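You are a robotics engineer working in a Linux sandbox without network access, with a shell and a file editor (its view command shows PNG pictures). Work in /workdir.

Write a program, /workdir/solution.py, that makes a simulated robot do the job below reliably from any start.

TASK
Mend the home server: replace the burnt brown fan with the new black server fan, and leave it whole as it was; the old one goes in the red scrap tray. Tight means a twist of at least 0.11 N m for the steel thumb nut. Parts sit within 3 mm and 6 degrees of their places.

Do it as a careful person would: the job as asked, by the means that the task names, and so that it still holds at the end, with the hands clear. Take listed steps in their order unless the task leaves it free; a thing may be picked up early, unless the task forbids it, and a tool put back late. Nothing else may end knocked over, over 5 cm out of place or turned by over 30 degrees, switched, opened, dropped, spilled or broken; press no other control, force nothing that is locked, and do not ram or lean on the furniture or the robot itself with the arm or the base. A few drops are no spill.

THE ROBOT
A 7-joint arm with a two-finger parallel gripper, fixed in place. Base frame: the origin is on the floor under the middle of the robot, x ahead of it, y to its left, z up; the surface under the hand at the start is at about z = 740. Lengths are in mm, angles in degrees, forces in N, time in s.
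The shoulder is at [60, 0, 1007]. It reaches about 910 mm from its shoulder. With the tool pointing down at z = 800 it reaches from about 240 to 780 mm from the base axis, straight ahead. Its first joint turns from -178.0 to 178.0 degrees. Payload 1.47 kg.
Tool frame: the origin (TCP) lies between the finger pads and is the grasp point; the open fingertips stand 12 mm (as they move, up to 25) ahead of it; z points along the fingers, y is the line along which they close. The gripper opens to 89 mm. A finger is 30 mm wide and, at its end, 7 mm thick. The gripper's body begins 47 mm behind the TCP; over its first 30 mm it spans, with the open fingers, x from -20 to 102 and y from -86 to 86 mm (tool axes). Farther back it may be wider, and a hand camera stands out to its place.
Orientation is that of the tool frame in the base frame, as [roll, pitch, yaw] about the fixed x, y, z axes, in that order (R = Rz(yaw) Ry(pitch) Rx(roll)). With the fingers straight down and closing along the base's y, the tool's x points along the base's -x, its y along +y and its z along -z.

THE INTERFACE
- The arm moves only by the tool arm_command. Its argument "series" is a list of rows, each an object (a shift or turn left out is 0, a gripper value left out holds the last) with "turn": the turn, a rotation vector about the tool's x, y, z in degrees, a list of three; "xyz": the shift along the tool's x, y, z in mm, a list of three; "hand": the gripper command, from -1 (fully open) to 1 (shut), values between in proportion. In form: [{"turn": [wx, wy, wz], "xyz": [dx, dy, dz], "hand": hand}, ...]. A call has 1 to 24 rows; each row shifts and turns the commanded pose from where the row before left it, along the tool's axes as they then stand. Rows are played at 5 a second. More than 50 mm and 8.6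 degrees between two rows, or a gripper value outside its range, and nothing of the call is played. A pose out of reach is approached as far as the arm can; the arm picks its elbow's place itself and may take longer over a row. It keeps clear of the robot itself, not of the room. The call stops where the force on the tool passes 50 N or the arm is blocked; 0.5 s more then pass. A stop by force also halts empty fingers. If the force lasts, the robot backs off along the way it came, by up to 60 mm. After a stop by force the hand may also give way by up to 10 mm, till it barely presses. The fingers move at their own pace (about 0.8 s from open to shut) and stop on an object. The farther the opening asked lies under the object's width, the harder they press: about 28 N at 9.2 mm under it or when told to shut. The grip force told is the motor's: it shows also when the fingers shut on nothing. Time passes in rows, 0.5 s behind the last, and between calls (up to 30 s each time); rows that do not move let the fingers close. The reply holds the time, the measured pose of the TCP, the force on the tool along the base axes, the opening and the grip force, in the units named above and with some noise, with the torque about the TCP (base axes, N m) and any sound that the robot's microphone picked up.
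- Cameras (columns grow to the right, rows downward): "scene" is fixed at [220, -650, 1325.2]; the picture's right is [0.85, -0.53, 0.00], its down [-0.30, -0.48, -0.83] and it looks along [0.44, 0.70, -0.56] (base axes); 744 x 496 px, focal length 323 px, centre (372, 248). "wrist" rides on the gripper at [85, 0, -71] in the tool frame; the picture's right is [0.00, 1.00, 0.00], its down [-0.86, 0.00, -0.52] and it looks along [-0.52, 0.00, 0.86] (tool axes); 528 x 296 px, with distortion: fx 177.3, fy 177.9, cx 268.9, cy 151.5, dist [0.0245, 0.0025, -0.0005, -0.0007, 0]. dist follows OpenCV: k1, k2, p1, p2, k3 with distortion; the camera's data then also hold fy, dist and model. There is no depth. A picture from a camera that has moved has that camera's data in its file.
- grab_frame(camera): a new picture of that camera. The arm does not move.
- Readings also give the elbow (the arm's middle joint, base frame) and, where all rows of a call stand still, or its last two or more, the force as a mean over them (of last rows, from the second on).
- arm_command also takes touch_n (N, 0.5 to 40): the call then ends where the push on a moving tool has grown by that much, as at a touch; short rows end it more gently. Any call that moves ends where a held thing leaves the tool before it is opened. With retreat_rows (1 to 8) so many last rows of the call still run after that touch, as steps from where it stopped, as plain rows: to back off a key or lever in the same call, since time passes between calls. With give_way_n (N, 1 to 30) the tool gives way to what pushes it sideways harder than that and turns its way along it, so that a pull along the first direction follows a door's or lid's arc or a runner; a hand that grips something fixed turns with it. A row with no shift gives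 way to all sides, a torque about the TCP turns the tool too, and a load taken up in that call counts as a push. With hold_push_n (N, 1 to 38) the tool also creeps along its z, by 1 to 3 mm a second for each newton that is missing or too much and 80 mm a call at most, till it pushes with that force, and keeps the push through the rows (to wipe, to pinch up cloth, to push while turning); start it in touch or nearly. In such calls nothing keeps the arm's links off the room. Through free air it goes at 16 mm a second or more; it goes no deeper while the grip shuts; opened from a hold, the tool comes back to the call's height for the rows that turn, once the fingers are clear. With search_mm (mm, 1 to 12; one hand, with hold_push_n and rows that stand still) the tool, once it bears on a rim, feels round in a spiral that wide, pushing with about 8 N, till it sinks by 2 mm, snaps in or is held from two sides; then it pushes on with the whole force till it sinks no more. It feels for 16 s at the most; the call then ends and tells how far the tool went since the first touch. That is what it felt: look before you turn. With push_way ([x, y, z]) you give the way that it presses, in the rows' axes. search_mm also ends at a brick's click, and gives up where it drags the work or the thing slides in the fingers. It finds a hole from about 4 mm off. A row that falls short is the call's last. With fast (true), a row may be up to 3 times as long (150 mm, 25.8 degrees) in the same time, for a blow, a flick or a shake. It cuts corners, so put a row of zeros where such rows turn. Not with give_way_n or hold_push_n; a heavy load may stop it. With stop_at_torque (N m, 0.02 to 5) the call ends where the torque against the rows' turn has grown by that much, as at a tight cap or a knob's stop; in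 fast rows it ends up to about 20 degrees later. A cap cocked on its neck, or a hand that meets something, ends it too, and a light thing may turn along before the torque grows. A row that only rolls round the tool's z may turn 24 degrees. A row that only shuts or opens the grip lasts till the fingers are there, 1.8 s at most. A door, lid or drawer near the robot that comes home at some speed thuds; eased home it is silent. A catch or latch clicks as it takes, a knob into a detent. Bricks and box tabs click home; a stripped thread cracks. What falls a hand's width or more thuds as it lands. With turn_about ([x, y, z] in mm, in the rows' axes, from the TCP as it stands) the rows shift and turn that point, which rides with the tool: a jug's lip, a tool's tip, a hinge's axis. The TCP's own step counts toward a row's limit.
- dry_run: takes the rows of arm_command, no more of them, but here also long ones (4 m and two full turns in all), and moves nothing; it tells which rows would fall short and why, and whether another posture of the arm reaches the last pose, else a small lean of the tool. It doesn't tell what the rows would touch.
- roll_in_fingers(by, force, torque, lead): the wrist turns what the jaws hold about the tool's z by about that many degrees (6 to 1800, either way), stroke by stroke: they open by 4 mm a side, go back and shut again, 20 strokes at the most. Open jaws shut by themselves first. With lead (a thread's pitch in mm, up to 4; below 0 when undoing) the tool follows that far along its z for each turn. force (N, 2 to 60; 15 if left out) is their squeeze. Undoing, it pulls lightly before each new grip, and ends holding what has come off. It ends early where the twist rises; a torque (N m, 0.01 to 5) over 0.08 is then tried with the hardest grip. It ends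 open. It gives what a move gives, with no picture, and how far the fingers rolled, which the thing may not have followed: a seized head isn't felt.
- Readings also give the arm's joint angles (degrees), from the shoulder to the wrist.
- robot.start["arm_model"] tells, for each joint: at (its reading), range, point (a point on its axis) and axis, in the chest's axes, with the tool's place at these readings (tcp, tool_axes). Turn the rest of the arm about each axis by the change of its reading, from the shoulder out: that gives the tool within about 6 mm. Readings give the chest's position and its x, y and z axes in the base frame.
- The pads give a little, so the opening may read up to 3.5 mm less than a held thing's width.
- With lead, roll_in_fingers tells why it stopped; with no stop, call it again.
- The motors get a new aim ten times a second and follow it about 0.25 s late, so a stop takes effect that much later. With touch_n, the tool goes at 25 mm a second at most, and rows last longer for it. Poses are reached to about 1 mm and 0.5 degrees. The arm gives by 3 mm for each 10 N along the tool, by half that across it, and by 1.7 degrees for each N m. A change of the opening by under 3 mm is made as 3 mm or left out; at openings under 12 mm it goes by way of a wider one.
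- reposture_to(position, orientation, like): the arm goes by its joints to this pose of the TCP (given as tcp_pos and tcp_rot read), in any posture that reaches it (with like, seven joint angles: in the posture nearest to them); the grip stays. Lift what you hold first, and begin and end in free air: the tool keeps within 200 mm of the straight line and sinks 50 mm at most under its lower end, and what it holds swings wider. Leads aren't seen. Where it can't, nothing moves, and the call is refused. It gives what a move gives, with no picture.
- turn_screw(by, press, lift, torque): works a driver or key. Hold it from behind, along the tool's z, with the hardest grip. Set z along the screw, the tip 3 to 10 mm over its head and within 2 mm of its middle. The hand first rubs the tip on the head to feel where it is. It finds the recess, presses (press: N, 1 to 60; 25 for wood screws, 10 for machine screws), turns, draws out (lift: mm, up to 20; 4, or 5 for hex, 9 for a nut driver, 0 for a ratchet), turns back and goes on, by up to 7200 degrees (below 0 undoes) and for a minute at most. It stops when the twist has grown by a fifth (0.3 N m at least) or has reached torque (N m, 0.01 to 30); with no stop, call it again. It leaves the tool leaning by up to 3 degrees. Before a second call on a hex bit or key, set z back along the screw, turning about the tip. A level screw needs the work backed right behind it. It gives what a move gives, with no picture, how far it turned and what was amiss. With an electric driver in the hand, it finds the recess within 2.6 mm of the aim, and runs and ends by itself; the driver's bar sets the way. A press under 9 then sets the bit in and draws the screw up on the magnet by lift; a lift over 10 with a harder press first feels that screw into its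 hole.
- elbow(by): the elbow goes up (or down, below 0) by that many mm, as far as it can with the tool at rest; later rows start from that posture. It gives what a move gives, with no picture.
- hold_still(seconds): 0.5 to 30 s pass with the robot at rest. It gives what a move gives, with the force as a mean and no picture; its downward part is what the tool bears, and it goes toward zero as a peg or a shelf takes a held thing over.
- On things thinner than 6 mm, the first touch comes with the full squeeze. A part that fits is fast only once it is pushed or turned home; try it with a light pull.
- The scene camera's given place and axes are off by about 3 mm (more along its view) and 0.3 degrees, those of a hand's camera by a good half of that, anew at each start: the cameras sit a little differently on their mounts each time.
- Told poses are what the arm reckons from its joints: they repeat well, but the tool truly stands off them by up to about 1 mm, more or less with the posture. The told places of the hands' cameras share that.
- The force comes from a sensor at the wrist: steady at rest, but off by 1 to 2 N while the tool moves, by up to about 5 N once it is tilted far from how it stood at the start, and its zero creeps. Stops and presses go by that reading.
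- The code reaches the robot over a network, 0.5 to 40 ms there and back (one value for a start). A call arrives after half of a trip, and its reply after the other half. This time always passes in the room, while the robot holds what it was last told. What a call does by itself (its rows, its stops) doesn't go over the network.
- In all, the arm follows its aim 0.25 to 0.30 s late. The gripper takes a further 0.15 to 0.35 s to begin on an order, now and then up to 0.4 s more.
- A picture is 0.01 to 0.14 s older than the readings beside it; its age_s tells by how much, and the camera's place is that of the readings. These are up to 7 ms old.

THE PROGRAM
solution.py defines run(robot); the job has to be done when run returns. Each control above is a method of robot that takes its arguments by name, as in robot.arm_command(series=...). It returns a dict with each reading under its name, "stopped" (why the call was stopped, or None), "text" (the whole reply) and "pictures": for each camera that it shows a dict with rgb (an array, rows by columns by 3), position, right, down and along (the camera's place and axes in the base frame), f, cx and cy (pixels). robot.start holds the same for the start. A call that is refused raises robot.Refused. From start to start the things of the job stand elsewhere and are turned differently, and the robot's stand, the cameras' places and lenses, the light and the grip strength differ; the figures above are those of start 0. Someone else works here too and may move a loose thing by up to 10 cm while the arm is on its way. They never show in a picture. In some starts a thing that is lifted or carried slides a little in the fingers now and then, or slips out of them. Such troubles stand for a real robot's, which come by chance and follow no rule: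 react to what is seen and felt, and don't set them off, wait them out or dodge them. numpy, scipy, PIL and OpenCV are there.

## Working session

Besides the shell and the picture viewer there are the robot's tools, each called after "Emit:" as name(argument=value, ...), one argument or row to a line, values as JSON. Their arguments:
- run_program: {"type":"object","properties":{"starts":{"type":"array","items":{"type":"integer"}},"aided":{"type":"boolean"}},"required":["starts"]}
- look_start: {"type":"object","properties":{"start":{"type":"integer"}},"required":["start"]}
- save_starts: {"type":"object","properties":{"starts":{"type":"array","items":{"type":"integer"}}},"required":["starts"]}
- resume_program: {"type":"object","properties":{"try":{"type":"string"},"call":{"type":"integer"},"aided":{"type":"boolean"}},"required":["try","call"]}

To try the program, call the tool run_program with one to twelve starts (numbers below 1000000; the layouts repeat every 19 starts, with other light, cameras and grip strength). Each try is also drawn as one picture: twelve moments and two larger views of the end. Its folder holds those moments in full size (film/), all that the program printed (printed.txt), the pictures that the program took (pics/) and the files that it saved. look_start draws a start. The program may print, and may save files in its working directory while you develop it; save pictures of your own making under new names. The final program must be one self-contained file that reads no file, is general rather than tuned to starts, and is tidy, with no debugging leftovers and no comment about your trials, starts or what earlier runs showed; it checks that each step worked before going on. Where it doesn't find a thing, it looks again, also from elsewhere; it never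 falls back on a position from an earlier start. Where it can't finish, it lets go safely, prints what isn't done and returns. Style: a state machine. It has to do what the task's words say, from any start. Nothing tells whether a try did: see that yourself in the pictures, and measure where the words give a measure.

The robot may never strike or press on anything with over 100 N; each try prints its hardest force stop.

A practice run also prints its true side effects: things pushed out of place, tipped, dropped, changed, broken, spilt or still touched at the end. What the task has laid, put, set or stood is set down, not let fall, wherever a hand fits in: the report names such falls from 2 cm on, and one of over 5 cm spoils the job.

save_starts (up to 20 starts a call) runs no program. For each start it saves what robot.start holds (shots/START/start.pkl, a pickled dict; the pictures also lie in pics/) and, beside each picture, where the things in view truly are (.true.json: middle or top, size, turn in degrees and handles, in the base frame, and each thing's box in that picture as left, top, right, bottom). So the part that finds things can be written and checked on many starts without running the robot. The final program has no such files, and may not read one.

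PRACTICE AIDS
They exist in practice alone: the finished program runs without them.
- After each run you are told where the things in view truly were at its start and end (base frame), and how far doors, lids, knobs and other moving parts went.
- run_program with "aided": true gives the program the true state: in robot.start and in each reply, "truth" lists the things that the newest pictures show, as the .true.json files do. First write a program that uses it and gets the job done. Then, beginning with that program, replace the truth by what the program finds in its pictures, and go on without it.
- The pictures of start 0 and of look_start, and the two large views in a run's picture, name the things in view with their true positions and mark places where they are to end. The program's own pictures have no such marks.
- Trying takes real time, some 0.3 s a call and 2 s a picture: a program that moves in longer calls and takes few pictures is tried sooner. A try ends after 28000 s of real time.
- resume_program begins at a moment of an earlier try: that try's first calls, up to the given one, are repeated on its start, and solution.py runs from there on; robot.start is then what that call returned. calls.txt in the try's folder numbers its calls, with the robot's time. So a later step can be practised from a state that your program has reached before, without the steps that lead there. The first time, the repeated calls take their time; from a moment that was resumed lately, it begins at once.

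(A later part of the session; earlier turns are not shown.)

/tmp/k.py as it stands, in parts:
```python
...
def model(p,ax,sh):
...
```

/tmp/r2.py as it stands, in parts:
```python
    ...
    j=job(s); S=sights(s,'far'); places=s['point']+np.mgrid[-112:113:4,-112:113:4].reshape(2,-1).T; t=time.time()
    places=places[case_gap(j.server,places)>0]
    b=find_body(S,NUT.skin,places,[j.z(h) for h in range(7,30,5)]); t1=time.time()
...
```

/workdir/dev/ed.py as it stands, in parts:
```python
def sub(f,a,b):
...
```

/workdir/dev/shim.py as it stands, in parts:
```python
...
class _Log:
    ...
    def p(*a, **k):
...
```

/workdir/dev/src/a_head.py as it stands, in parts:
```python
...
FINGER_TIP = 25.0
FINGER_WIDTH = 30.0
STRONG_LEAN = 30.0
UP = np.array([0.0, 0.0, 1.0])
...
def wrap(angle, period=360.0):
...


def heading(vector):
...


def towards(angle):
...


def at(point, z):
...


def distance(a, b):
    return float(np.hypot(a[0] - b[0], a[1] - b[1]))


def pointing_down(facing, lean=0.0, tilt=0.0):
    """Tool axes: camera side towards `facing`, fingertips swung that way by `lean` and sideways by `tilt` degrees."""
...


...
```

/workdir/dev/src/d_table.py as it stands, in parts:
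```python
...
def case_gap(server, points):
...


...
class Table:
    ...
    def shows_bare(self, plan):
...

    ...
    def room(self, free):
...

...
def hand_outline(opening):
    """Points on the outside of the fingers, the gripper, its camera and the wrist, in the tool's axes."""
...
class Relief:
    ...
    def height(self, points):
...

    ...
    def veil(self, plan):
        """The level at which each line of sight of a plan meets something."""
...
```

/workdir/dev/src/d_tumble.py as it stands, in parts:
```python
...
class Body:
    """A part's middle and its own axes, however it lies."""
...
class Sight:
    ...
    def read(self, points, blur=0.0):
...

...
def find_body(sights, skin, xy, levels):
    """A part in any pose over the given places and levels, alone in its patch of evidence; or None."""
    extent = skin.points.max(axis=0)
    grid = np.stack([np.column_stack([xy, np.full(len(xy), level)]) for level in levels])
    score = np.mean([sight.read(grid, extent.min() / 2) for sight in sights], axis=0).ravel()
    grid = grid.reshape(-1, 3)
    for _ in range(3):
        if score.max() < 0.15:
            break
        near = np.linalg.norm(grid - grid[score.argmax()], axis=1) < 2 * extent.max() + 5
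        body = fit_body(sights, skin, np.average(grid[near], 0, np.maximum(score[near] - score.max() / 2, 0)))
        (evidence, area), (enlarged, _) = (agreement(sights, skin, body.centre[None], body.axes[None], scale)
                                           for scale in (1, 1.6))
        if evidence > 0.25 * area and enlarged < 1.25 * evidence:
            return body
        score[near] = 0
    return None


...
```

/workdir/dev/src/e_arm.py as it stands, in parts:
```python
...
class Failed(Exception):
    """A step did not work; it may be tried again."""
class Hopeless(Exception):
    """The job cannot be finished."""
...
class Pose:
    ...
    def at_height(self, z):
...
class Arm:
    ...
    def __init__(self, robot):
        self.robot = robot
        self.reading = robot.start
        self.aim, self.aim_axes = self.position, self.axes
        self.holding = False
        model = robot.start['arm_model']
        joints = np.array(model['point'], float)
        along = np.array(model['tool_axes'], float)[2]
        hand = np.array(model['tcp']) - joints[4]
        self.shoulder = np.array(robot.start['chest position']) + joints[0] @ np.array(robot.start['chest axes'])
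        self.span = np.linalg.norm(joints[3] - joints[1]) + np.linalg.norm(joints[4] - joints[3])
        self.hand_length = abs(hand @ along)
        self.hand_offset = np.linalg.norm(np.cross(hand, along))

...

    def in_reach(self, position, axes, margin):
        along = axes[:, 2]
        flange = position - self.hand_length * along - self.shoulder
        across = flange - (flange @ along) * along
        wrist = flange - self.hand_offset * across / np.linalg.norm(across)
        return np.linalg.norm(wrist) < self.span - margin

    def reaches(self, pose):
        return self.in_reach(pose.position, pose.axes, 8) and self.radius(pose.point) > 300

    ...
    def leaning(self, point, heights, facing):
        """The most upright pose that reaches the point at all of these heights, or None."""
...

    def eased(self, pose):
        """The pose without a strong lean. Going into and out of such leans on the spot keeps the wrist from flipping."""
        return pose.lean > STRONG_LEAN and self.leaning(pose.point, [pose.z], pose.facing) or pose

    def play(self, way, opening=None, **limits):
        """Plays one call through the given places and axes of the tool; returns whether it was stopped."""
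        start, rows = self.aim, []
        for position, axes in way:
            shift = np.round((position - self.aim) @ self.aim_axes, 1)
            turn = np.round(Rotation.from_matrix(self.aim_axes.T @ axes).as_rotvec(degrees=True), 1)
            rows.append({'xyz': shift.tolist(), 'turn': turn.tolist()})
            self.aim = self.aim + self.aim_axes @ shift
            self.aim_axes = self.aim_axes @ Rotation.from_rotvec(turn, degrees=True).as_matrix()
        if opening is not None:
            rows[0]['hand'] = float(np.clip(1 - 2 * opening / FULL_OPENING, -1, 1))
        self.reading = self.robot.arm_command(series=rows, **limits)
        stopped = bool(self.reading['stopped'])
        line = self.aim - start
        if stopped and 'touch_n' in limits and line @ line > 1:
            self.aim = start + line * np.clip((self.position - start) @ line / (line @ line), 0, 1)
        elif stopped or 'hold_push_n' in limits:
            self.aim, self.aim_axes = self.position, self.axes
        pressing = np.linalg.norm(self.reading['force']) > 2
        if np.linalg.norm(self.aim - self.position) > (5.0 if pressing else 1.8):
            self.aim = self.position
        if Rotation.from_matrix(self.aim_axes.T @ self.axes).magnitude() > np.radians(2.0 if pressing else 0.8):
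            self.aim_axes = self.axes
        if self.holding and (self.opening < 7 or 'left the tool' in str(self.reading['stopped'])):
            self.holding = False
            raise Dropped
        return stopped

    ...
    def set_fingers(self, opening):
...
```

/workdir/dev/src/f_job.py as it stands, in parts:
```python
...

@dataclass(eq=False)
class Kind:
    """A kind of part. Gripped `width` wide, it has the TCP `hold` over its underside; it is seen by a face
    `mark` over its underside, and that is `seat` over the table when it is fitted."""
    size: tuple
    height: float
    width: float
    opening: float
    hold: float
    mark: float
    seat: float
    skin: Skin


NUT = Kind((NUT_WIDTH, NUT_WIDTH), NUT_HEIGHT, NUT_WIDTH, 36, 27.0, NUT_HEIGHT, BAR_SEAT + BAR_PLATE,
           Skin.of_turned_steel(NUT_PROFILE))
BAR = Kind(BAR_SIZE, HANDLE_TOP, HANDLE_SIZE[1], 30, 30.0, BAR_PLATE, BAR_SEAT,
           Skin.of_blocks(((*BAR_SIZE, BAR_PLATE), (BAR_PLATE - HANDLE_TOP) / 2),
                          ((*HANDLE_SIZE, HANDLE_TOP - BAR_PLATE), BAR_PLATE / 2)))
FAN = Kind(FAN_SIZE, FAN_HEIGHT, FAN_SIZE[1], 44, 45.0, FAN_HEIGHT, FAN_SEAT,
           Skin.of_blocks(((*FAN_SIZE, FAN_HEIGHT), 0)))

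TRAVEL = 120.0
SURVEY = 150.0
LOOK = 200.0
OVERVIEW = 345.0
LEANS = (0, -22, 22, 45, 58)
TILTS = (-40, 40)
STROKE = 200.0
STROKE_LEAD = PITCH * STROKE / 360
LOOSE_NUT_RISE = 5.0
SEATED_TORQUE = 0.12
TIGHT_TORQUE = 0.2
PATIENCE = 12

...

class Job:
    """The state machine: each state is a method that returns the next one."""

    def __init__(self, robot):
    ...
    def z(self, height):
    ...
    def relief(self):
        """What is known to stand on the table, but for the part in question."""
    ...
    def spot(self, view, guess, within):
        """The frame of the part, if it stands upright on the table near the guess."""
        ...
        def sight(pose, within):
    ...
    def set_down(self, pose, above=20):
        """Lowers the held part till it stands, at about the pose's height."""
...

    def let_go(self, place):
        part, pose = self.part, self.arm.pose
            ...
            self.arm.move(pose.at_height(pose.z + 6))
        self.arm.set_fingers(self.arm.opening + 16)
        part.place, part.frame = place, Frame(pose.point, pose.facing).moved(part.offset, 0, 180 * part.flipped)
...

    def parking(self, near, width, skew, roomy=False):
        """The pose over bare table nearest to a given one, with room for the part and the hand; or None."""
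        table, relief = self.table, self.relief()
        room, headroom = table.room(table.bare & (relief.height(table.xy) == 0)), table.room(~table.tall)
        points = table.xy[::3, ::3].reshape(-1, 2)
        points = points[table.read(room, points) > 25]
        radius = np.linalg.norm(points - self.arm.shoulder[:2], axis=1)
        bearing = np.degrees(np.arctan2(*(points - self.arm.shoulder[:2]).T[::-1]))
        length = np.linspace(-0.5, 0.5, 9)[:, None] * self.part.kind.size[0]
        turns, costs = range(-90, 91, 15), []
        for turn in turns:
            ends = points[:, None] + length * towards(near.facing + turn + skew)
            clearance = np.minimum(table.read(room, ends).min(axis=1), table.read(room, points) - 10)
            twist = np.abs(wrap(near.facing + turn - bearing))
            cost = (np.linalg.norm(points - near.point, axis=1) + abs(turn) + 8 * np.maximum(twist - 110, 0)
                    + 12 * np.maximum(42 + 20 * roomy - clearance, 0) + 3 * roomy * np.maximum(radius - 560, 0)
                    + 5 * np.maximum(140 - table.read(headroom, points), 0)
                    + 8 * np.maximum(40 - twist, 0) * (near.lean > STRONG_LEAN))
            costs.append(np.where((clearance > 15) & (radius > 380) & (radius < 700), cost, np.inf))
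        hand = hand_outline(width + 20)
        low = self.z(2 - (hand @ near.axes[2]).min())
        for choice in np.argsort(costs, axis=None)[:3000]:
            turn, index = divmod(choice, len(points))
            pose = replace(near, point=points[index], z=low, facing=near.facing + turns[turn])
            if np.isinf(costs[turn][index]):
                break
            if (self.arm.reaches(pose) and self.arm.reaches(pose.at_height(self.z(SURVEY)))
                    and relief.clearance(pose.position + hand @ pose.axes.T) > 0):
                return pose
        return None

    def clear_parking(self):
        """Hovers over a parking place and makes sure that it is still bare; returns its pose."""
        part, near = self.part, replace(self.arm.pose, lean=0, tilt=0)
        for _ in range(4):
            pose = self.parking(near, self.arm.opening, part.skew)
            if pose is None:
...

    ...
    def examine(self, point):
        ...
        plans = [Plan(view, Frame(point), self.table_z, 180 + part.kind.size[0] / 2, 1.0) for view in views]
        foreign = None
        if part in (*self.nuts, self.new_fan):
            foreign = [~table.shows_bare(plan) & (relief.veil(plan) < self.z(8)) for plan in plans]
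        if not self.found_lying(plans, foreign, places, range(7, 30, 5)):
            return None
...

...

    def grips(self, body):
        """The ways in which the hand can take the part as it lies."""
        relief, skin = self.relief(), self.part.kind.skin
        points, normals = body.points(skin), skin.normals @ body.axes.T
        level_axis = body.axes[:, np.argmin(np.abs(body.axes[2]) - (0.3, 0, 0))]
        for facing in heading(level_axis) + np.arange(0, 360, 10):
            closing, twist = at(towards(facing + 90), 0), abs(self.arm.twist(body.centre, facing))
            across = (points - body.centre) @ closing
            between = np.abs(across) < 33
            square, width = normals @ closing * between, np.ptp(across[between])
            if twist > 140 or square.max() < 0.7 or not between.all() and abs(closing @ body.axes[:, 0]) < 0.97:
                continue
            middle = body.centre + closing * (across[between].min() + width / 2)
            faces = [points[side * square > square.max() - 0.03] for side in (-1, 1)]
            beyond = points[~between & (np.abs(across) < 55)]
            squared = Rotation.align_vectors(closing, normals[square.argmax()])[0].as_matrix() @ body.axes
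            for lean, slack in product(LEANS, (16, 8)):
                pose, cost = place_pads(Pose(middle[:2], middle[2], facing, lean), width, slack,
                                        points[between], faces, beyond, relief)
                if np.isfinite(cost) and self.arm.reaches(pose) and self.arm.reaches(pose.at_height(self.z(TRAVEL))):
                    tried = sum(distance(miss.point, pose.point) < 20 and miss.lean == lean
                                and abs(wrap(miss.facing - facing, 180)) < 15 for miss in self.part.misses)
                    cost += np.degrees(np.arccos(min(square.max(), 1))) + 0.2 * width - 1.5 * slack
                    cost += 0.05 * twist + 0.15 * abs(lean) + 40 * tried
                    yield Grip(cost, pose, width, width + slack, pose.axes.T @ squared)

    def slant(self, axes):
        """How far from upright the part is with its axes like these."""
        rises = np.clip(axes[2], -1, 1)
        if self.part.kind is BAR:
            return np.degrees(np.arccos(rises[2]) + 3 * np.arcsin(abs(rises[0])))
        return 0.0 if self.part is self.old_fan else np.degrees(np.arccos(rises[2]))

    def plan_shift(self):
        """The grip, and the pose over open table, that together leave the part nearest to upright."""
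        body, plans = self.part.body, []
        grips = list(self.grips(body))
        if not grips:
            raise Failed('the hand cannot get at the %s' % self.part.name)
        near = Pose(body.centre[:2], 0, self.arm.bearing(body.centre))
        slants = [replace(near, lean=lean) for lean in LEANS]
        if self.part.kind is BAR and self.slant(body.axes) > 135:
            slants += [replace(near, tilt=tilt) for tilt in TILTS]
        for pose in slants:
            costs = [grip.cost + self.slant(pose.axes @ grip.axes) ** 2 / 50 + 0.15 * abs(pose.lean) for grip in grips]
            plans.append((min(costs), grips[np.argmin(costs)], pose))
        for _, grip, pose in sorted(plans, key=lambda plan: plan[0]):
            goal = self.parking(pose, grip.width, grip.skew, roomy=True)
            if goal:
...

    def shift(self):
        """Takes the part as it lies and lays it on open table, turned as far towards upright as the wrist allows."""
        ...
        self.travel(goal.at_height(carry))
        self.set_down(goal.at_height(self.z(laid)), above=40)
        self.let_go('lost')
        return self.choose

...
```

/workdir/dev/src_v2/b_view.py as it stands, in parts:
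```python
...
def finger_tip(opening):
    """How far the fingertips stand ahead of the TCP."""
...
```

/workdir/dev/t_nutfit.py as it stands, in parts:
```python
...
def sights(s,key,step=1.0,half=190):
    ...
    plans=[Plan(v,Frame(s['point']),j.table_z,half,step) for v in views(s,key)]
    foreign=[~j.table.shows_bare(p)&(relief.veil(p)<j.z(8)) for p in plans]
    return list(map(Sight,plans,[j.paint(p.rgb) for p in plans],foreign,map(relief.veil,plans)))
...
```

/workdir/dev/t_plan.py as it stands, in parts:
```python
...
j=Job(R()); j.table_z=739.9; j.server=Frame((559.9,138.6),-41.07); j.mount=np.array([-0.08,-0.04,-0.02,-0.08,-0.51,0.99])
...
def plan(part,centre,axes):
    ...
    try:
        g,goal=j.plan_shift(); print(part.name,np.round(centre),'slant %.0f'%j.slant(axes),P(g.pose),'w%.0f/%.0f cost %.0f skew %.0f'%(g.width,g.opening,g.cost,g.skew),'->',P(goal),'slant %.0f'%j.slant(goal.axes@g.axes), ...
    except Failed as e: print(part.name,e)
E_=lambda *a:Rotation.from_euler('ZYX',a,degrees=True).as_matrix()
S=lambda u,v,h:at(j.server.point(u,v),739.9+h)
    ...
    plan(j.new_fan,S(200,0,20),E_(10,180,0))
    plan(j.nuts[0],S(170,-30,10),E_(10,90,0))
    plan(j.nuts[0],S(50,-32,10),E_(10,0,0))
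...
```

View /tmp/v/a.png

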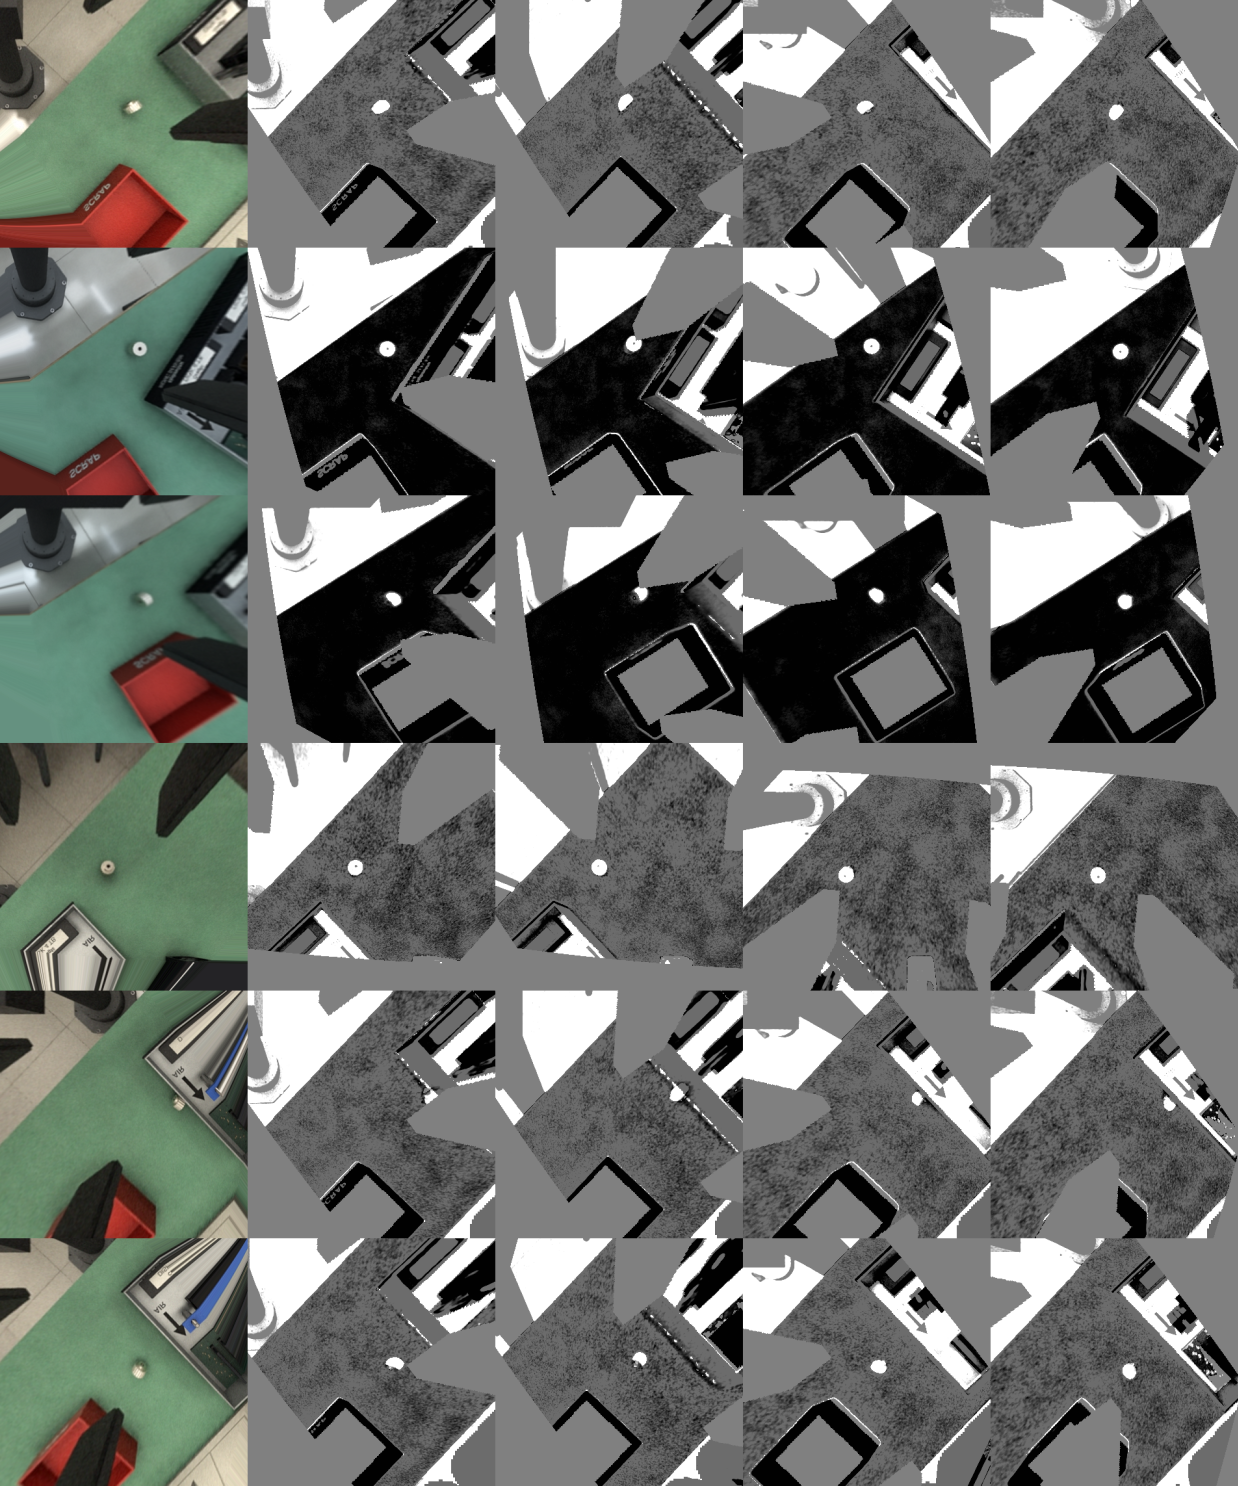

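```bash
cd /workdir/dev; python - <<'E'
from ed import *
sub('f_job.py','''        foreign = None
        if part in (*self.nuts, self.new_fan):
            foreign = [~table.shows_bare(plan) & (relief.veil(plan) < self.z(8)) for plan in plans]
''','''        for plan in plans:
            plan.seen &= table.read(table.room(table.top), plan.xy) > 6
        foreign = None
        if part in (*self.nuts, self.new_fan):
            foreign = [~table.shows_bare(plan) & (relief.veil(plan) < self.z(8)) & (case_gap(self.server, plan.xy) > 2)
                       for plan in plans]
''')
sub('d_tumble.py','''    score = np.mean([sight.read(grid, extent.min() / 2) for sight in sights], axis=0).ravel()
''','''    core, around = (np.mean([sight.read(grid, width * extent.min()) for sight in sights], axis=0).ravel()
                    for width in (0.5, 1.5))
    score = core - np.maximum(around, 0) / 2
''')
sub('d_tumble.py','for _ in range(3):\n        if score.max()','for _ in range(4):\n        if score.max()')
s=open('t_nutfit.py').read()
s=s.replace("    foreign=[~j.table.shows_bare(p)&(relief.veil(p)<j.z(8)) for p in plans]","    for p in plans: p.seen&=j.table.read(j.table.room(j.table.top),p.xy)>6\n    foreign=[~j.table.shows_bare(p)&(relief.veil(p)<j.z(8))&(case_gap(j.server,p.xy)>2) for p in plans]")
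open('t_nutfit.py','w').write(s)
E
sed -i 's/places=places\[case_gap(j.server,places)>0\]/places=places[(case_gap(j.server,places)>0)\&j.table.read(j.table.top,places)]/' /tmp/r2.py; python /tmp/r2.py
```

```text
0 0 [-0.2  0.3  0.9] tilt   0 dir    0 2.3 1.1
1 90 [0.5 0.9 0.6] tilt  90 dir   50 2.2 1.0
2 180 [0.  0.8 0.5] tilt 180 dir    0 2.2 1.0
3 0 [ 0.5 -1.   0.6] tilt   0 dir    0 2.3 1.0
4 0 [ 0.4 -1.4  0.4] tilt   0 dir    0 2.1 1.0
5 0 [-0.3 -0.7  0.2] tilt   0 dir    0 2.4 1.1
6 90 [ 0.7 -0.1 -0.6] tilt  90 dir  150 2.2 1.0
7 90 [ 0.6 -0.2  0.1] tilt  90 dir   90 2.1 1.0
8 90 [-0.5 -0.6  0.1] tilt  90 dir  170 2.4 1.0
9 90 [ 0.4 -0.2 -0.4] tilt  90 dir  170 2.4 1.0
10 90 [-0.9 -0.6  0.1] tilt  90 dir  110 2.4 1.0
11 90 [ 0.3 -1.1 -0.3] tilt  90 dir -150 2.3 1.0
12 90 [ 0.2 -0.5 -0. ] tilt  90 dir  170 2.6 1.0
13 0 [ 0.2 -0.6  0.4] tilt   0 dir    0 2.2 1.0
14 180 [0.7 0.5 0.7] tilt 180 dir    0 2.1 1.0
15 180 [-0.2  0.1  0.6] tilt 180 dir    0 2.4 1.0
16 90 [0.1 0.  0.8] tilt  90 dir -160 2.1 0.9
17 0 [ 0.1 -0.3  0.6] tilt   0 dir    0 2.2 1.0
18 0 [ 0.2 -0.8  0.3] tilt   0 dir    0 2.5 1.0
011_start42/fit_368 ([430.0, 444.0, 755.0], -49.0, 0) ('[-2.5  1.3  0.7] tilt 157 dir  135', '[ 0.5 -0.7 -0.3] tilt   0 dir    0')
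013_start2/fit_141 ([425.0, 357.0, 749.0], 125.0, 90) ('[12.  -5.1 -1.8] tilt  20 dir  173', '[ 9.  -6.1 -5.8] tilt  90 dir -150')
013_start2/fit_152 ([425.0, 357.0, 749.0], 125.0, 90) ('[ 3.2  1.  -1.5] tilt  16 dir  131', '[ 1.2 -0.   0.5] tilt  90 dir   30')
013_start2/fit_172 ([397.0, 404.0, 749.0], -149.0, 90) None
```

```bash
cd /workdir; cat runs/01*/log.txt | grep -o "stopped: .*" | sed 's/[0-9.]\+/N/g' | cut -c1-150 | sort | uniq -c | sort -rn | head -20; grep -h "Refus\|no way" runs/01*/log.txt | cut -c1-250 | head
```

```text
PRINT unwind: it found no way there; nothing moved
PRINT unwind: it found no way there; nothing moved
PRINT unwind: it found no way there; nothing moved
PRINT unwind: it found no way there; nothing moved
PRINT unwind: it found no way there; nothing moved
PRINT unwind: it found no way there; nothing moved
PRINT unwind: it found no way there; nothing moved
PRINT unwind: it found no way there; nothing moved
PRINT unwind: it found no way there; nothing moved
PRINT unwind: it found no way there; nothing moved
```

```bash
cd /workdir; cat runs/01*/log.txt | grep " e \[" | sed 's/.* e \[[^]]*\]//' | sed 's/-\?[0-9.]\+/N/g' | cut -c1-190 | sort | uniq -c | sort -rn | head -30; grep -h "PRINT.*stopped" runs/01*/log.txt | cut -c1-250 | head -5
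```

```text
   6758  
    237  stopped in row N: the force on the tool changed by as much as was asked; the commanded pose now lies on the row's line, as far along as the tool got
     88  out of reach, approached as far as the arm can: row N
     84  out of reach, approached as far as the arm can: row N (row N: joint N, N at its end (N is at the shoulder); short by N mm and N degrees)
     57  stops so far: N, the hardest at N N
     54  stopped in row N: the torque grew by the amount asked; the commanded pose is now the measured one
      9  the tool went since the first touch: [N, N, N] / stopped in row N: it sank and bears again, or is held from two sides; the commanded pose is now the measured one
      9  stops so far: N, the hardest at N N / stopped in row N: the force on the tool passed its limit at N N (the readings are from after the stop); the commanded pose is now the measured one
      7  stopped in row N: the held thing left the tool; the commanded pose is now the measured one
      6  stops so far: N
      4  out of reach, approached as far as the arm can: row N (row N: joint N at its end (N is at the shoulder); short by N mm and N degrees)
      4  heard: thud
      3  the tool went since the first touch: [N, N, N]
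      3  out of reach, approached as far as the arm can: row N (row N: the arm is stretched; short by N mm and N degrees)
      1  stops so far: N / stopped in row N: the arm was blocked (arm near the robot's body); the commanded pose is now the measured one
PRINT fetch: the arm was stopped on its way: stopped in row 2: the force on the tool passed its limit at 82 N (the readings are from after the stop); the commanded pose is now the measured one
PRINT shift: the arm was stopped on its way: stopped in row 4: the force on the tool passed its limit at 50 N (the readings are from after the stop); the commanded pose is now the measured one
PRINT park: the arm was stopped on its way: stopped in row 4: the force on the tool passed its limit at 64 N (the readings are from after the stop); the commanded pose is now the measured one
PRINT park: the arm was stopped on its way: stopped in row 4: the force on the tool passed its limit at 63 N (the readings are from after the stop); the commanded pose is now the measured one
PRINT park: the arm was stopped on its way: stopped in row 4: the force on the tool passed its limit at 58 N (the readings are from after the stop); the commanded pose is now the measured one
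```

```bash
cd /workdir; grep -n "passed its limit" runs/01*/log.txt | grep -v PRINT | grep -v '  !' | cut -c1-190; grep -c "out of reach" runs/01*/log.txt | grep -v ":0"; grep -h "out of reach" runs/010_start2[16]/log.txt runs/011_start44/log.txt | cut -c1-330 | head
```

```text
runs/010_start23/log.txt:478:335 arm_ 2  t 557.8 [748.3, 447.6, 824.9] [-177.7, -32.3, 33.8] F [-5.7, -3.6, 4.4] T 0.12 w 64.0 10.1 J [15.3, 4.1] e [8.0, -9.4, 12.5] stops so far: 1, the har
runs/011_start40/log.txt:292:201 arm_ 4  t 343.2 [387.5, 377.3, 796.8] [-126.0, -0.8, 49.3] F [0.9, 1.4, 2.4] T 0.25 w 13.7 28.0 J [-40.6, -62.0] e [-1.8, 4.2, 10.8] stops so far: 1, the har
runs/011_start40/log.txt:316:211 arm_ 4  t 353.0 [387.8, 378.6, 798.8] [-124.5, -0.8, 50.1] F [-0.5, 0.7, 5.4] T 0.14 w 13.7 27.8 J [-39.9, -62.3] e [-1.6, 5.6, 12.8] stops so far: 2, the ha
runs/011_start40/log.txt:341:222 arm_ 4  t 363.5 [389.2, 380.2, 798.6] [-125.1, -1.9, 50.9] F [2.6, 0.6, 1.9] T 0.26 w 13.7 27.7 J [-38.9, -63.2] e [-0.2, 7.1, -61.5] stops so far: 3, the ha
runs/011_start40/log.txt:353:227 arm_ 4  t 368.5 [389.6, 376.2, 796.1] [-128.0, -1.0, 49.7] F [2.0, 0.5, 2.0] T 0.25 w 13.7 28.3 J [-40.2, -61.7] e [0.3, 3.2, -64.1] stops so far: 4, the har
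runs/011_start40/log.txt:366:233 arm_ 4  t 374.4 [390.4, 372.1, 798.0] [-127.9, 0.3, 49.6] F [2.1, 1.7, 2.0] T 0.33 w 13.7 28.3 J [-40.2, -60.5] e [1.1, -0.9, 12.0] stops so far: 5, the hard
runs/011_start40/log.txt:401:247 arm_ 4  t 387.9 [389.7, 373.3, 805.0] [-122.7, 0.0, 50.2] F [2.2, 0.4, 3.7] T 0.24 w 13.7 28.2 J [-38.3, -61.7] e [0.4, 0.3, 19.0] stops so far: 6, the harde
runs/011_start40/log.txt:413:252 arm_ 4  t 392.7 [387.9, 378.1, 797.4] [-126.2, -1.4, 49.6] F [2.0, 0.5, 2.1] T 0.23 w 13.7 28.0 J [-38.7, -62.3] e [-1.4, 5.1, -62.7] stops so far: 7, the ha
runs/011_start40/log.txt:426:258 arm_ 4  t 398.6 [390.7, 371.3, 801.9] [-125.8, 0.4, 49.7] F [3.4, 0.4, 1.1] T 0.3 w 13.7 27.8 J [-39.9, -60.8] e [1.4, -1.7, 15.9] stops so far: 8, the harde
runs/010_start19/log.txt:1
runs/010_start21/log.txt:2
runs/010_start23/log.txt:7
runs/010_start26/log.txt:2
runs/010_start29/log.txt:2
runs/010_start32/log.txt:2
runs/010_start35/log.txt:1
runs/010_start36/log.txt:3
runs/011_start40/log.txt:2
runs/011_start44/log.txt:11
runs/011_start48/log.txt:1
runs/011_start51/log.txt:16
runs/012_start2/log.txt:52
runs/012_start5/log.txt:52
runs/012_start9/log.txt:53
runs/013_start17/log.txt:23
31 elbo 0 {'by': 100} t 51.5 [563.8, 64.8, 1084.3] [-179.8, -20.1, 7.2] F [0.3, -0.5, 0.2] T 0.02 w 88.8 0.0 J [-10.1, 1.7] e [-0.1, 0.4, -0.2] out of reach, approached as far as the arm can: row 1
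235 elbo 0 {'by': 100} t 382.2 [272.3, 392.2, 858.5] [179.9, 0.0, 121.7] F [-0.1, -0.3, -0.5] T -0.01 w 12.0 27.7 J [47.2, -55.2] e [0.1, 0.3, -1.0] out of reach, approached as far as the arm can: row 1
31 elbo 0 {'by': 100} t 50.3 [558.1, 199.5, 1084.0] [-179.8, -19.9, 21.9] F [-0.4, -0.4, -0.4] T 0.0 w 88.8 0.1 J [-48.6, 4.6] e [0.1, 0.3, -0.1] out of reach, approached as far as the arm can: row 1
209 elbo 0 {'by': 100} t 337.5 [601.1, 215.1, 859.9] [-180.0, 0.1, -11.1] F [-0.9, -0.6, -0.4] T 0.0 w 28.1 27.3 J [-13.9, 27.6] e [0.2, -0.5, 0.8] out of reach, approached as far as the arm can: row 1
241 arm_ 15  t 403.3 [332.9, 610.3, 878.5] [179.8, 15.6, 116.8] F [0.2, -0.2, -0.9] T -0.01 w 28.4 28.0 J [6.4, -46.3] e [141.6, -121.0, 18.1] out of reach, approached as far as the arm can: row 3 (row 3: the arm is stretched; short by 4.0 mm and 2.0 degrees)
242 arm_ 12  t 404.1 [324.7, 615.2, 876.4] [179.7, 14.5, 114.3] F [0.1, -0.2, -0.6] T 0.0 w 28.4 27.5 J [5.6, -43.7] e [133.5, -116.2, 16.0] out of reach, approached as far as the arm can: row 1 (row 1: the arm is stretched; short by 9.0 mm and 3.0 degrees)
PRINT scrap_fan: a pose is out of reach
244 arm_ 12  t 406.3 [311.7, 623.7, 874.5] [179.8, 12.1, 109.1] F [0.0, -0.2, -1.0] T 0.01 w 28.4 28.4 J [1.2, -38.6] e [120.4, -107.6, 14.1] out of reach, approached as far as the arm can: row 2 (row 2: the arm is stretched; short by 17.0 mm and 6.0 degrees)
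392 elbo 0 {'by': 100} t 700.7 [264.4, 439.8, 859.5] [-179.9, 0.0, -21.4] F [-0.1, -0.1, -0.1] T 0.0 w 88.4 0.0 J [-49.0, 74.6] e [-0.6, 0.6, -0.9] out of reach, approached as far as the arm can: row 1
405 elbo 0 {'by': 100} t 730.1 [265.5, 439.3, 860.0] [-179.7, 0.1, -21.6] F [-0.1, 0.1, 0.3] T 0.0 w 88.8 0.1 J [-51.4, 73.7] e [0.6, 0.2, -0.4] out of reach, approached as far as the arm can: row 1
```

```bash
cd /workdir/dev; python - <<'E'
from ed import *
sub('a_head.py','''def distance(a, b):''','''def unit(vector):
    return vector / np.linalg.norm(vector)


def distance(a, b):''')
between('e_arm.py','''        self.span = np''','''        self.hand_length''','''        self.links = np.linalg.norm(joints[[3, 4]] - joints[[1, 3]], axis=1)
        self.kink = np.arccos(abs(unit(joints[4] - joints[3]) @ model['axis'][4]))
''')
between('e_arm.py','''    def in_reach(''','''    def reaches(self''','''    def wrist(self, position, axes, forearm=None):
        """The wrist's place from the shoulder, and the way from it to the tool's axis."""
        along = axes[:, 2]
        flange = position - self.hand_length * along - self.shoulder
        forearm = flange if forearm is None else forearm
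        across = unit(forearm - (forearm @ along) * along)
        return flange - self.hand_offset * across, across

    def in_reach(self, position, axes, margin):
        return np.linalg.norm(self.wrist(position, axes)[0]) < self.links.sum() - margin

    def at_ease(self, pose):
        """Whether the wrist is bent, off its limits and away from the body, in the pose and halfway into its slant."""
        upper, lower = self.links
        for share in (1, 0.5):
            axes, forearm = pointing_down(pose.facing, share * pose.lean, share * pose.tilt), None
            for _ in range(4):
                wrist, across = self.wrist(pose.position, axes, forearm)
                stretch = np.linalg.norm(wrist)
                dip = np.arccos(min((stretch ** 2 + lower ** 2 - upper ** 2) / (2 * stretch * lower), 1)) + self.kink
                slope = np.arcsin(wrist[2] / stretch) - dip
                forearm = at(np.cos(slope) * towards(heading(wrist)), np.sin(slope))
            bend, turn = np.degrees(np.arccos(forearm @ axes[:, 2])), heading(across @ axes)
            if bend < 20 or abs(turn) > 162 or np.hypot(*wrist[:2]) < 270 + abs(pose.lean):
                return False
        return True

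''')
between('e_arm.py','''    def eased(''','''    def play(''','''    def eased(self, pose):
        """The pose without a strong lean; such leans are gone into and out of on the spot."""
        if pose.lean <= STRONG_LEAN:
            return pose
        return self.leaning(pose.point, [pose.z], pose.facing) or pose

''')
sub('e_arm.py','''            self.holding = False
            raise Dropped
        return stopped
''','''            self.holding = False
            raise Dropped
        if 'blocked' in str(self.reading['stopped']):
            raise Failed('the arm is blocked')
        return stopped
''')
between('f_job.py','''@dataclass
class Grip:''','''class Job:''','''@dataclass
class Grip:
    """A way to take a part as it lies, and the slant of the hand in which to lay it down again."""
    cost: float
    pose: Pose
    width: float
    opening: float
    skew: float
    goal: Pose


def place_pads(middle, width, slack, points, faces, beyond, relief):
    """The places of the TCP, turned like `middle`, that set the pads on two faces of a part, and their costs.

    `points` are those of the part between the pads, and `beyond` those that the fingers have to miss."""
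    aside, depth, margin = np.reshape(np.meshgrid(range(-20, 21, 2), (19, 11), (1, 3)), (3, -1))
    axes, tip = middle.axes, finger_tip(width)
    lowest = axes @ (-np.sign(middle.lean) * FINGER_WIDTH / 2, 0, tip)
    tcps = middle.position - lowest + np.outer(aside, at(towards(middle.facing), 0)) - np.outer(depth, UP)
    hand = np.vstack([hand_outline(width + slack), hand_outline(width)]) @ axes.T
    tcps[:, 2] += np.maximum(margin - relief.clearance(tcps[:, None] + hand), 0)

    def on_pad(some):
        x, _, z = np.moveaxis((some - tcps[:, None]) @ axes, -1, 0)
        return np.minimum(tip - z, FINGER_WIDTH / 2 - np.abs(x))

    x, _, z = np.moveaxis((points - tcps[:, None]) @ axes, -1, 0)
    cover = np.minimum(*(on_pad(face).max(axis=1) for face in faces))
    costs = 0.2 * np.abs(aside) - 5 * margin - 4 * np.minimum(cover, 10) - on_pad(points).mean(axis=1) / 2
    sound = (cover > 2.5) & np.all(z > -18 - np.abs(x) / 4, axis=1) & np.all(on_pad(beyond) < -3, axis=1)
    return tcps[sound], costs[sound]


''')
between('f_job.py','''    def grips(self, body):''','''    def slant(''','''    def grips(self, body):
        """The ways in which the hand can take the part as it lies."""
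        relief, skin = self.relief(), self.part.kind.skin
        points, normals = body.points(skin), skin.normals @ body.axes.T
        level_axis = body.axes[:, np.argmin(np.abs(body.axes[2]) - (0.3, 0, 0))]
        for facing in heading(level_axis) + np.arange(0, 360, 10):
            closing, twist = at(towards(facing + 90), 0), abs(self.arm.twist(body.centre, facing))
            across = (points - body.centre) @ closing
            between = np.abs(across) < 33
            square, width = normals @ closing * between, np.ptp(across[between])
            if square.max() < 0.7 or not between.all() and abs(closing @ body.axes[:, 0]) < 0.97:
                continue
            middle = body.centre + closing * (across[between].min() + width / 2)
            faces = [points[side * square > square.max() - 0.01] for side in (-1, 1)]
            beyond = points[~between & (np.abs(across) < 55)]
            squared = Rotation.align_vectors(closing, normals[square.argmax()])[0].as_matrix() @ body.axes
            for lean, slack in product(LEANS, (16, 8)):
                pose = Pose(middle[:2], middle[2] + FINGER_TIP / 2, facing, lean)
                if not self.works_at(pose):
                    continue
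                tcps, costs = place_pads(pose.at_height(middle[2]), width, slack, points[between], faces, beyond, relief)
                tried = sum(distance(miss.point, pose.point) < 35 and miss.lean == lean
                            and abs(wrap(miss.facing - facing, 180)) < 15 for miss in self.part.misses)
                costs += np.degrees(np.arccos(min(square.max(), 1))) + 0.2 * width - 1.5 * slack
                costs += 0.05 * twist + 0.15 * abs(lean) + 40 * tried
                if len(tcps):
                    yield from self.ways_to_lay(pose, tcps, costs, width, slack, Body(body.centre, squared))

    def works_at(self, pose):
        return all(self.arm.reaches(each) and self.arm.at_ease(each) for each in (pose, pose.at_height(self.z(TRAVEL))))

    def ways_to_lay(self, pose, tcps, costs, width, slack, body):
        """For each slant of the hand, the grip that leaves the part most upright and lets it sink least."""
        goals = [replace(pose, lean=lean) for lean in LEANS]
        if self.part.kind is BAR and self.slant(body.axes) > 135:
            goals += [replace(pose, lean=0, tilt=tilt) for tilt in TILTS]
        points, hand = body.points(self.part.kind.skin), hand_outline(width)
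        skew = heading(body.axes[:, 0] @ pose.axes * (1, -1, 1))
        for goal in goals:
            turn = goal.axes @ pose.axes.T
            sink = np.min(points @ turn[2]) - tcps @ turn[2] - np.min(hand @ goal.axes[2])
            totals = costs + 5 * np.maximum(sink, 0) + self.slant(turn @ body.axes) ** 2 / 50 + 0.15 * abs(goal.lean)
            tcp = tcps[totals.argmin()]
            yield Grip(totals.min(), replace(pose, point=tcp[:2], z=tcp[2]), width, width + slack, skew, goal)

''')
between('f_job.py','''    def plan_shift(self):''','''    def shift(''','''    def plan_shift(self):
        """The best grip for which there is a place to lay the part down, and the pose at that place."""
        grips = sorted(self.grips(self.part.body), key=lambda grip: grip.cost)
        if not grips:
            raise Failed('the hand cannot get at the %s' % self.part.name)
        crowded = set()
        for grip in grips:
            slant = grip.goal.lean, grip.goal.tilt
            goal = None if slant in crowded else self.parking(grip.goal, grip.width, grip.skew, roomy=True)
            if goal:
                return grip, goal
            crowded.add(slant)
        raise Hopeless('There is no room on the table for the %s.' % self.part.name)

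''')
between('f_job.py','''    def parking(self''','''    def clear_parking(''','''    def parking(self, near, width, skew, roomy=False):
        """The pose over bare table nearest to a given one, with room for the part and the hand; or None.

        A roomy place lets the part tip over, and the hand slant across the arm, where the wrist is at ease."""
        table, relief = self.table, self.relief()
        room, headroom = table.room(table.bare & (relief.height(table.xy) == 0)), table.room(~table.tall)
        points = table.xy[::3, ::3].reshape(-1, 2)
        points = points[table.read(room, points) > 25]
        radius = np.linalg.norm(points - self.arm.shoulder[:2], axis=1)
        bearing = np.degrees(np.arctan2(*(points - self.arm.shoulder[:2]).T[::-1]))
        length = np.linspace(-0.5, 0.5, 9)[:, None] * self.part.kind.size[0]
        turns, costs = range(-180, 180, 15), []
        for turn in turns:
            ends = points[:, None] + length * towards(near.facing + turn + skew)
            clearance = np.minimum(table.read(room, ends).min(axis=1), table.read(room, points) - 10)
            twist = np.abs(wrap(near.facing + turn - bearing))
            cost = (np.linalg.norm(points - near.point, axis=1) + abs(turn) + 8 * np.maximum(twist - 110, 0)
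                    + 12 * np.maximum(42 + 20 * roomy - clearance, 0) + 5 * np.maximum(140 - table.read(headroom, points), 0))
            if roomy:
                cost += 3 * np.maximum(np.abs(radius - 530) - 50, 0)
                cost += 5 * np.maximum(np.abs(twist - (0 if near.tilt else 85)) - 20, 0)
            costs.append(np.where((clearance > 15) & (radius > 380) & (radius < 700), cost, np.inf))
        hand = hand_outline(width + 20)
        low = self.z(2 - (hand @ near.axes[2]).min())
        for choice in np.argsort(costs, axis=None)[:3000]:
            turn, index = divmod(choice, len(points))
            pose = replace(near, point=points[index], z=low, facing=near.facing + turns[turn])
            if np.isinf(costs[turn][index]):
                break
            if (relief.clearance(pose.position + hand @ pose.axes.T) > 0 and self.works_at(pose)
                    and self.arm.reaches(pose.at_height(self.z(SURVEY)))):
                return pose
        return None

''')
sub('f_job.py','def let_go(self, place):','def let_go(self, place, slack=16):')
sub('f_job.py','self.arm.set_fingers(self.arm.opening + 16)','self.arm.set_fingers(self.arm.opening + slack)')
sub('f_job.py','''        self.set_down(goal.at_height(self.z(laid)), above=40)
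        self.let_go('lost')
''','''        self.set_down(goal.at_height(self.z(laid)), above=40)
        self.let_go('lost', slack=16 if part.kind is BAR else 10)
''')
s=open('t_plan.py').read()
s=s.replace("'slant %.0f'%j.slant(goal.axes@g.axes)","'slant %.0f'%j.slant(goal.axes@Rotation.from_euler('z',g.pose.facing-goal.facing,degrees=True).as_matrix().T.T@np.eye(3)) if 0 else 'slant %.0f'%j.slant(g.goal.axes@g.pose.axes.T@axes),'tw %.0f %.0f r%.0f'%(j.arm.twist(g.pose.point,g.pose.facing),j.arm.twist(goal.point,goal.facing),j.arm.radius(goal.point)),'held',((part.body.centre-g.pose.position)@g.pose.axes).round(),'sink %.1f'%((((part.body.points(part.kind.skin)-g.pose.position)@g.pose.axes)@goal.axes[2]).min()-(hand_outline(g.width)@goal.axes[2]).min())")
s=s.replace("    plan(j.nuts[0],S(170,-30,10),E_(10,90,0))","    for yaw in range(0,360,45): plan(j.nuts[0],S(190,-30,10),E_(yaw,90,0))\n    plan(j.nuts[0],S(190,-30,6.5),E_(10,180,0))\n    for yaw in range(0,360,45): plan(j.new_fan,S(200,0,14),E_(yaw,0,90))")
open('t_plan.py','w').write(s)
E
python t_plan.py
```

```text
new fan [608  57 773] slant 77 P(610.6,49.4,51.8,f109,l0,t0) w54/70 cost -13 skew 90 -> P(670.9,-29.4,23.5,f94,l58,t0) slant 33 tw 104 97 r612 held [ 8. -0. 19.] sink -7.0 3.0s
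new fan [711.   7. 754.] slant 90 P(710.9,6.2,30.8,f280,l-22,t0) w40/56 cost -51 skew 90 -> P(652.9,-128.4,25.8,f250,l58,t0) slant 10 tw -81 -98 r607 held [ 5. -0. 16.] sink -0.3 2.7s
new fan [711.   7. 760.] slant 90 P(710.7,7.2,28.0,f370,l0,t0) w28/44 cost -44 skew 36 -> P(679.9,-20.4,26.9,f430,l58,t0) slant 32 tw 9 72 r620 held [-0.  0.  8.] sink -4.5 2.5s
new fan [711.   7. 760.] slant 180 P(711.9,0.3,30.8,f-80,l-22,t0) w40/56 cost 147 skew -90 -> P(652.9,-128.4,25.8,f-110,l58,t0) slant 100 tw -80 -98 r607 held [-2.  0. 13.] sink -0.3 2.5s
left nut [683.  -9. 750.] slant 90 P(693.4,-8.8,28.0,f360,l0,t0) w20/36 cost -31 skew 90 -> P(679.9,-20.4,27.4,f435,l58,t0) slant 32 tw 1 77 r620 held [-10.   0.  18.] sink -0.3 2.8s
left nut [683.  -9. 750.] slant 90 P(690.5,-1.8,28.0,f405,l0,t0) w20/36 cost -29 skew 90 -> P(679.9,-20.4,27.4,f435,l58,t0) slant 32 tw 45 77 r620 held [-10.  -0.  18.] sink -0.3 2.8s
left nut [683.  -9. 750.] slant 90 P(683.4,1.2,28.0,f450,l0,t0) w20/36 cost -27 skew 90 -> P(679.9,-20.4,27.4,f450,l58,t0) slant 32 tw 90 92 r620 held [-10.   0.  18.] sink -0.3 2.8s
left nut [683.  -9. 750.] slant 90 P(676.4,-1.8,28.0,f135,l0,t0) w20/36 cost -25 skew 90 -> P(679.9,-20.4,27.4,f90,l58,t0) slant 32 tw 135 92 r620 held [-10.  -0.  18.] sink -0.3 2.6s
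left nut [683.  -9. 750.] slant 90 P(673.9,-5.9,28.0,f160,l0,t0) w21/37 cost -4 skew 80 -> P(679.9,-20.4,27.3,f100,l58,t0) slant 37 tw 161 102 r620 held [-10.   1.  18.] sink -0.3 2.7s
left nut [683.  -9. 750.] slant 90 P(676.4,-15.9,28.0,f225,l0,t0) w20/36 cost -25 skew 90 -> P(679.9,-20.4,27.4,f90,l58,t0) slant 32 tw -134 92 r620 held [-10.  -0.  18.] sink -0.3 2.7s
left nut [683.  -9. 750.] slant 90 P(683.4,-18.8,28.0,f270,l0,t0) w20/36 cost -27 skew 90 -> P(652.9,-128.4,27.4,f270,l58,t0) slant 32 tw -88 -78 r607 held [-10.   0.  18.] sink -0.3 2.8s
left nut [683.  -9. 750.] slant 90 P(690.5,-15.9,28.0,f315,l0,t0) w20/36 cost -29 skew 90 -> P(679.9,-20.4,27.4,f435,l58,t0) slant 32 tw -44 77 r620 held [-10.  -0.  18.] sink -0.3 2.8s
left nut [683.  -9. 746.] slant 180 P(673.3,-17.4,29.0,f40,l58,t0) w20/36 cost 165 skew 133 -> P(679.9,-20.4,29.8,f70,l-22,t0) slant 100 tw 42 72 r620 held [-12.  -0.  23.] sink 1.1 2.8s
new fan [711.   7. 754.] slant 90 P(710.7,-5.2,28.4,f90,l58,t0) w40/56 cost -52 skew -90 -> P(670.9,-29.4,27.1,f75,l-22,t0) slant 10 tw 90 78 r612 held [-6. -0. 18.] sink -8.6 2.6s
new fan [711.   7. 754.] slant 90 P(710.7,7.2,26.9,f315,l0,t0) w40/56 cost -39 skew 90 -> P(670.9,-29.4,25.8,f435,l58,t0) slant 32 tw -46 78 r612 held [ 0. -0. 13.] sink -4.6 2.5s
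new fan [711.   7. 754.] slant 90 P(710.7,7.2,26.9,f360,l0,t0) w40/56 cost -42 skew 90 -> P(670.9,-29.4,25.8,f435,l58,t0) slant 32 tw -1 78 r612 held [ 0.  0. 13.] sink -4.6 2.5s
new fan [711.   7. 754.] slant 90 P(710.7,7.2,26.9,f405,l0,t0) w40/56 cost -40 skew 90 -> P(670.9,-29.4,25.8,f435,l58,t0) slant 32 tw 44 78 r612 held [-0. -0. 13.] sink -4.6 2.5s
new fan [711.   7. 754.] slant 90 P(710.7,7.2,26.9,f450,l0,t0) w40/56 cost -37 skew 90 -> P(670.9,-20.4,25.8,f465,l58,t0) slant 32 tw 89 107 r611 held [ 0. -0. 13.] sink -4.6 2.5s
new fan [711.   7. 754.] slant 90 P(703.4,14.5,28.4,f-45,l58,t0) w40/56 cost -54 skew -90 -> P(670.9,-20.4,27.1,f-75,l-22,t0) slant 10 tw -46 -73 r611 held [-7. -0. 16.] sink -6.6 2.5s
new fan [711.   7. 754.] slant 90 P(706.2,4.6,29.4,f30,l45,t0) w52/68 cost -16 skew -90 -> P(670.9,-20.4,23.6,f-75,l-22,t0) slant 37 tw 30 -73 r611 held [-7.  0. 15.] sink -13.0 2.6s
new fan [711.   7. 754.] slant 90 P(701.9,-1.5,29.6,f45,l58,t0) w40/56 cost -54 skew -90 -> P(670.9,-29.4,27.1,f75,l-22,t0) slant 10 tw 45 78 r612 held [-7.  0. 19.] sink -8.8 2.5s
left nut [577.  82. 750.] slant 0 P(568.1,71.5,35.8,f50,l58,t0) w20/36 cost -13 skew -60 -> P(679.9,-20.4,27.4,f65,l58,t0) slant 0 tw 42 67 r620 held [-15.  -0.  25.] sink -6.4 2.6s
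left nut [577.  82. 754.] slant 90 P(575.3,77.1,44.2,f420,l-22,t0) w19/27 cost 186 skew 0 -> P(679.9,-20.4,26.0,f435,l0,t0) slant 76 tw 52 77 r620 held [16. -1. 26.] sink -11.5 2.6s
left nut [619. 130. 750.] slant 0 P(621.6,135.1,33.0,f60,l0,t0) w20/36 cost -58 skew -54 -> P(679.9,-20.4,25.9,f75,l0,t0) slant 0 tw 46 77 r620 held [-6. -0. 23.] sink -4.5 2.5s
left nut [647.  63. 750.] slant 0 P(643.5,65.6,33.0,f320,l0,t0) w20/36 cost -59 skew 54 -> P(679.9,-20.4,25.9,f290,l0,t0) slant 0 tw -46 -68 r620 held [ 4.  0. 23.] sink -4.5 2.6s
left nut [585. 236. 752.] slant 0 P(579.7,240.6,40.4,f320,l45,t0) w20/36 cost -16 skew 63 -> P(463.9,312.6,29.5,f320,l45,t0) slant 0 tw -65 -78 r511 held [-15.   0.  25.] sink -6.7 2.6s
bar [733. -13. 747.] slant 94 P(742.3,-23.2,24.0,f310,l0,t0) w60/76 cost -16 skew 90 -> P(625.9,-119.4,22.6,f400,l58,t0) slant 36 tw -48 52 r578 held [-14.  -0.  17.] sink -6.8 0.9s
bar [733. -13. 747.] slant 94 P(734.5,-26.5,24.0,f275,l0,t0) w60/76 cost -14 skew 90 -> P(625.9,-119.4,22.6,f395,l58,t0) slant 36 tw -83 47 r578 held [-14.  -0.  17.] sink -6.8 0.7s
bar [733. -13. 747.] slant 94 P(723.1,-24.7,26.8,f50,l58,t0) w60/76 cost -22 skew -90 -> P(625.9,-119.4,21.3,f35,l-22,t0) slant 14 tw 52 47 r578 held [-8. -0. 24.] sink -3.4 0.9s
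bar [733. -13. 747.] slant 94 P(747.2,-11.3,24.0,f365,l0,t0) w60/76 cost -18 skew 90 -> P(625.9,-119.4,22.6,f395,l58,t0) slant 36 tw 6 47 r578 held [-14.  -0.  17.] sink -6.8 0.7s
bar [733. -13. 747.] slant 94 P(742.3,-1.8,24.0,f410,l0,t0) w60/76 cost -16 skew 90 -> P(625.9,-119.4,22.6,f395,l58,t0) slant 36 tw 50 47 r578 held [-14.   0.  17.] sink -6.8 0.9s
bar [733. -13. 747.] slant 94 P(724.3,-1.8,24.0,f130,l0,t0) w60/76 cost -12 skew 90 -> P(625.9,-119.4,22.6,f40,l58,t0) slant 36 tw 130 52 r578 held [-14.  -0.  17.] sink -6.8 0.9s
bar [726.  -6. 748.] slant 180 P(725.8,-5.9,28.0,f40,l0,t0) w14/30 cost 352 skew -0 -> P(625.9,-119.4,36.2,f-50,l0,t40) slant 140 tw 41 -38 r578 held [-0. -0. 20.] sink 4.1 0.8s
bar [726.  -6. 748.] slant 0 P(725.8,-5.9,28.0,f40,l0,t0) w14/30 cost -61 skew -0 -> P(688.9,-29.4,26.5,f70,l0,t0) slant 0 tw 41 73 r630 held [-0. -0. 20.] sink -3.0 0.9s
bar [540. 116. 780.] slant 61 P(541.5,119.4,46.4,f-21,l0,t0) w46/62 cost -6 skew -0 -> P(292.9,366.6,21.2,f-51,l0,t0) slant 61 tw -35 -109 r434 held [0. 4. 6.] sink -9.8 0.9s
bar [540. 116. 778.] slant 90 P(531.0,100.7,50.8,f59,l58,t0) w60/76 cost -33 skew -90 -> P(301.9,519.6,21.3,f134,l-22,t0) slant 10 tw 47 69 r573 held [-1. -0. 22.] sink -3.9 1.3s
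```

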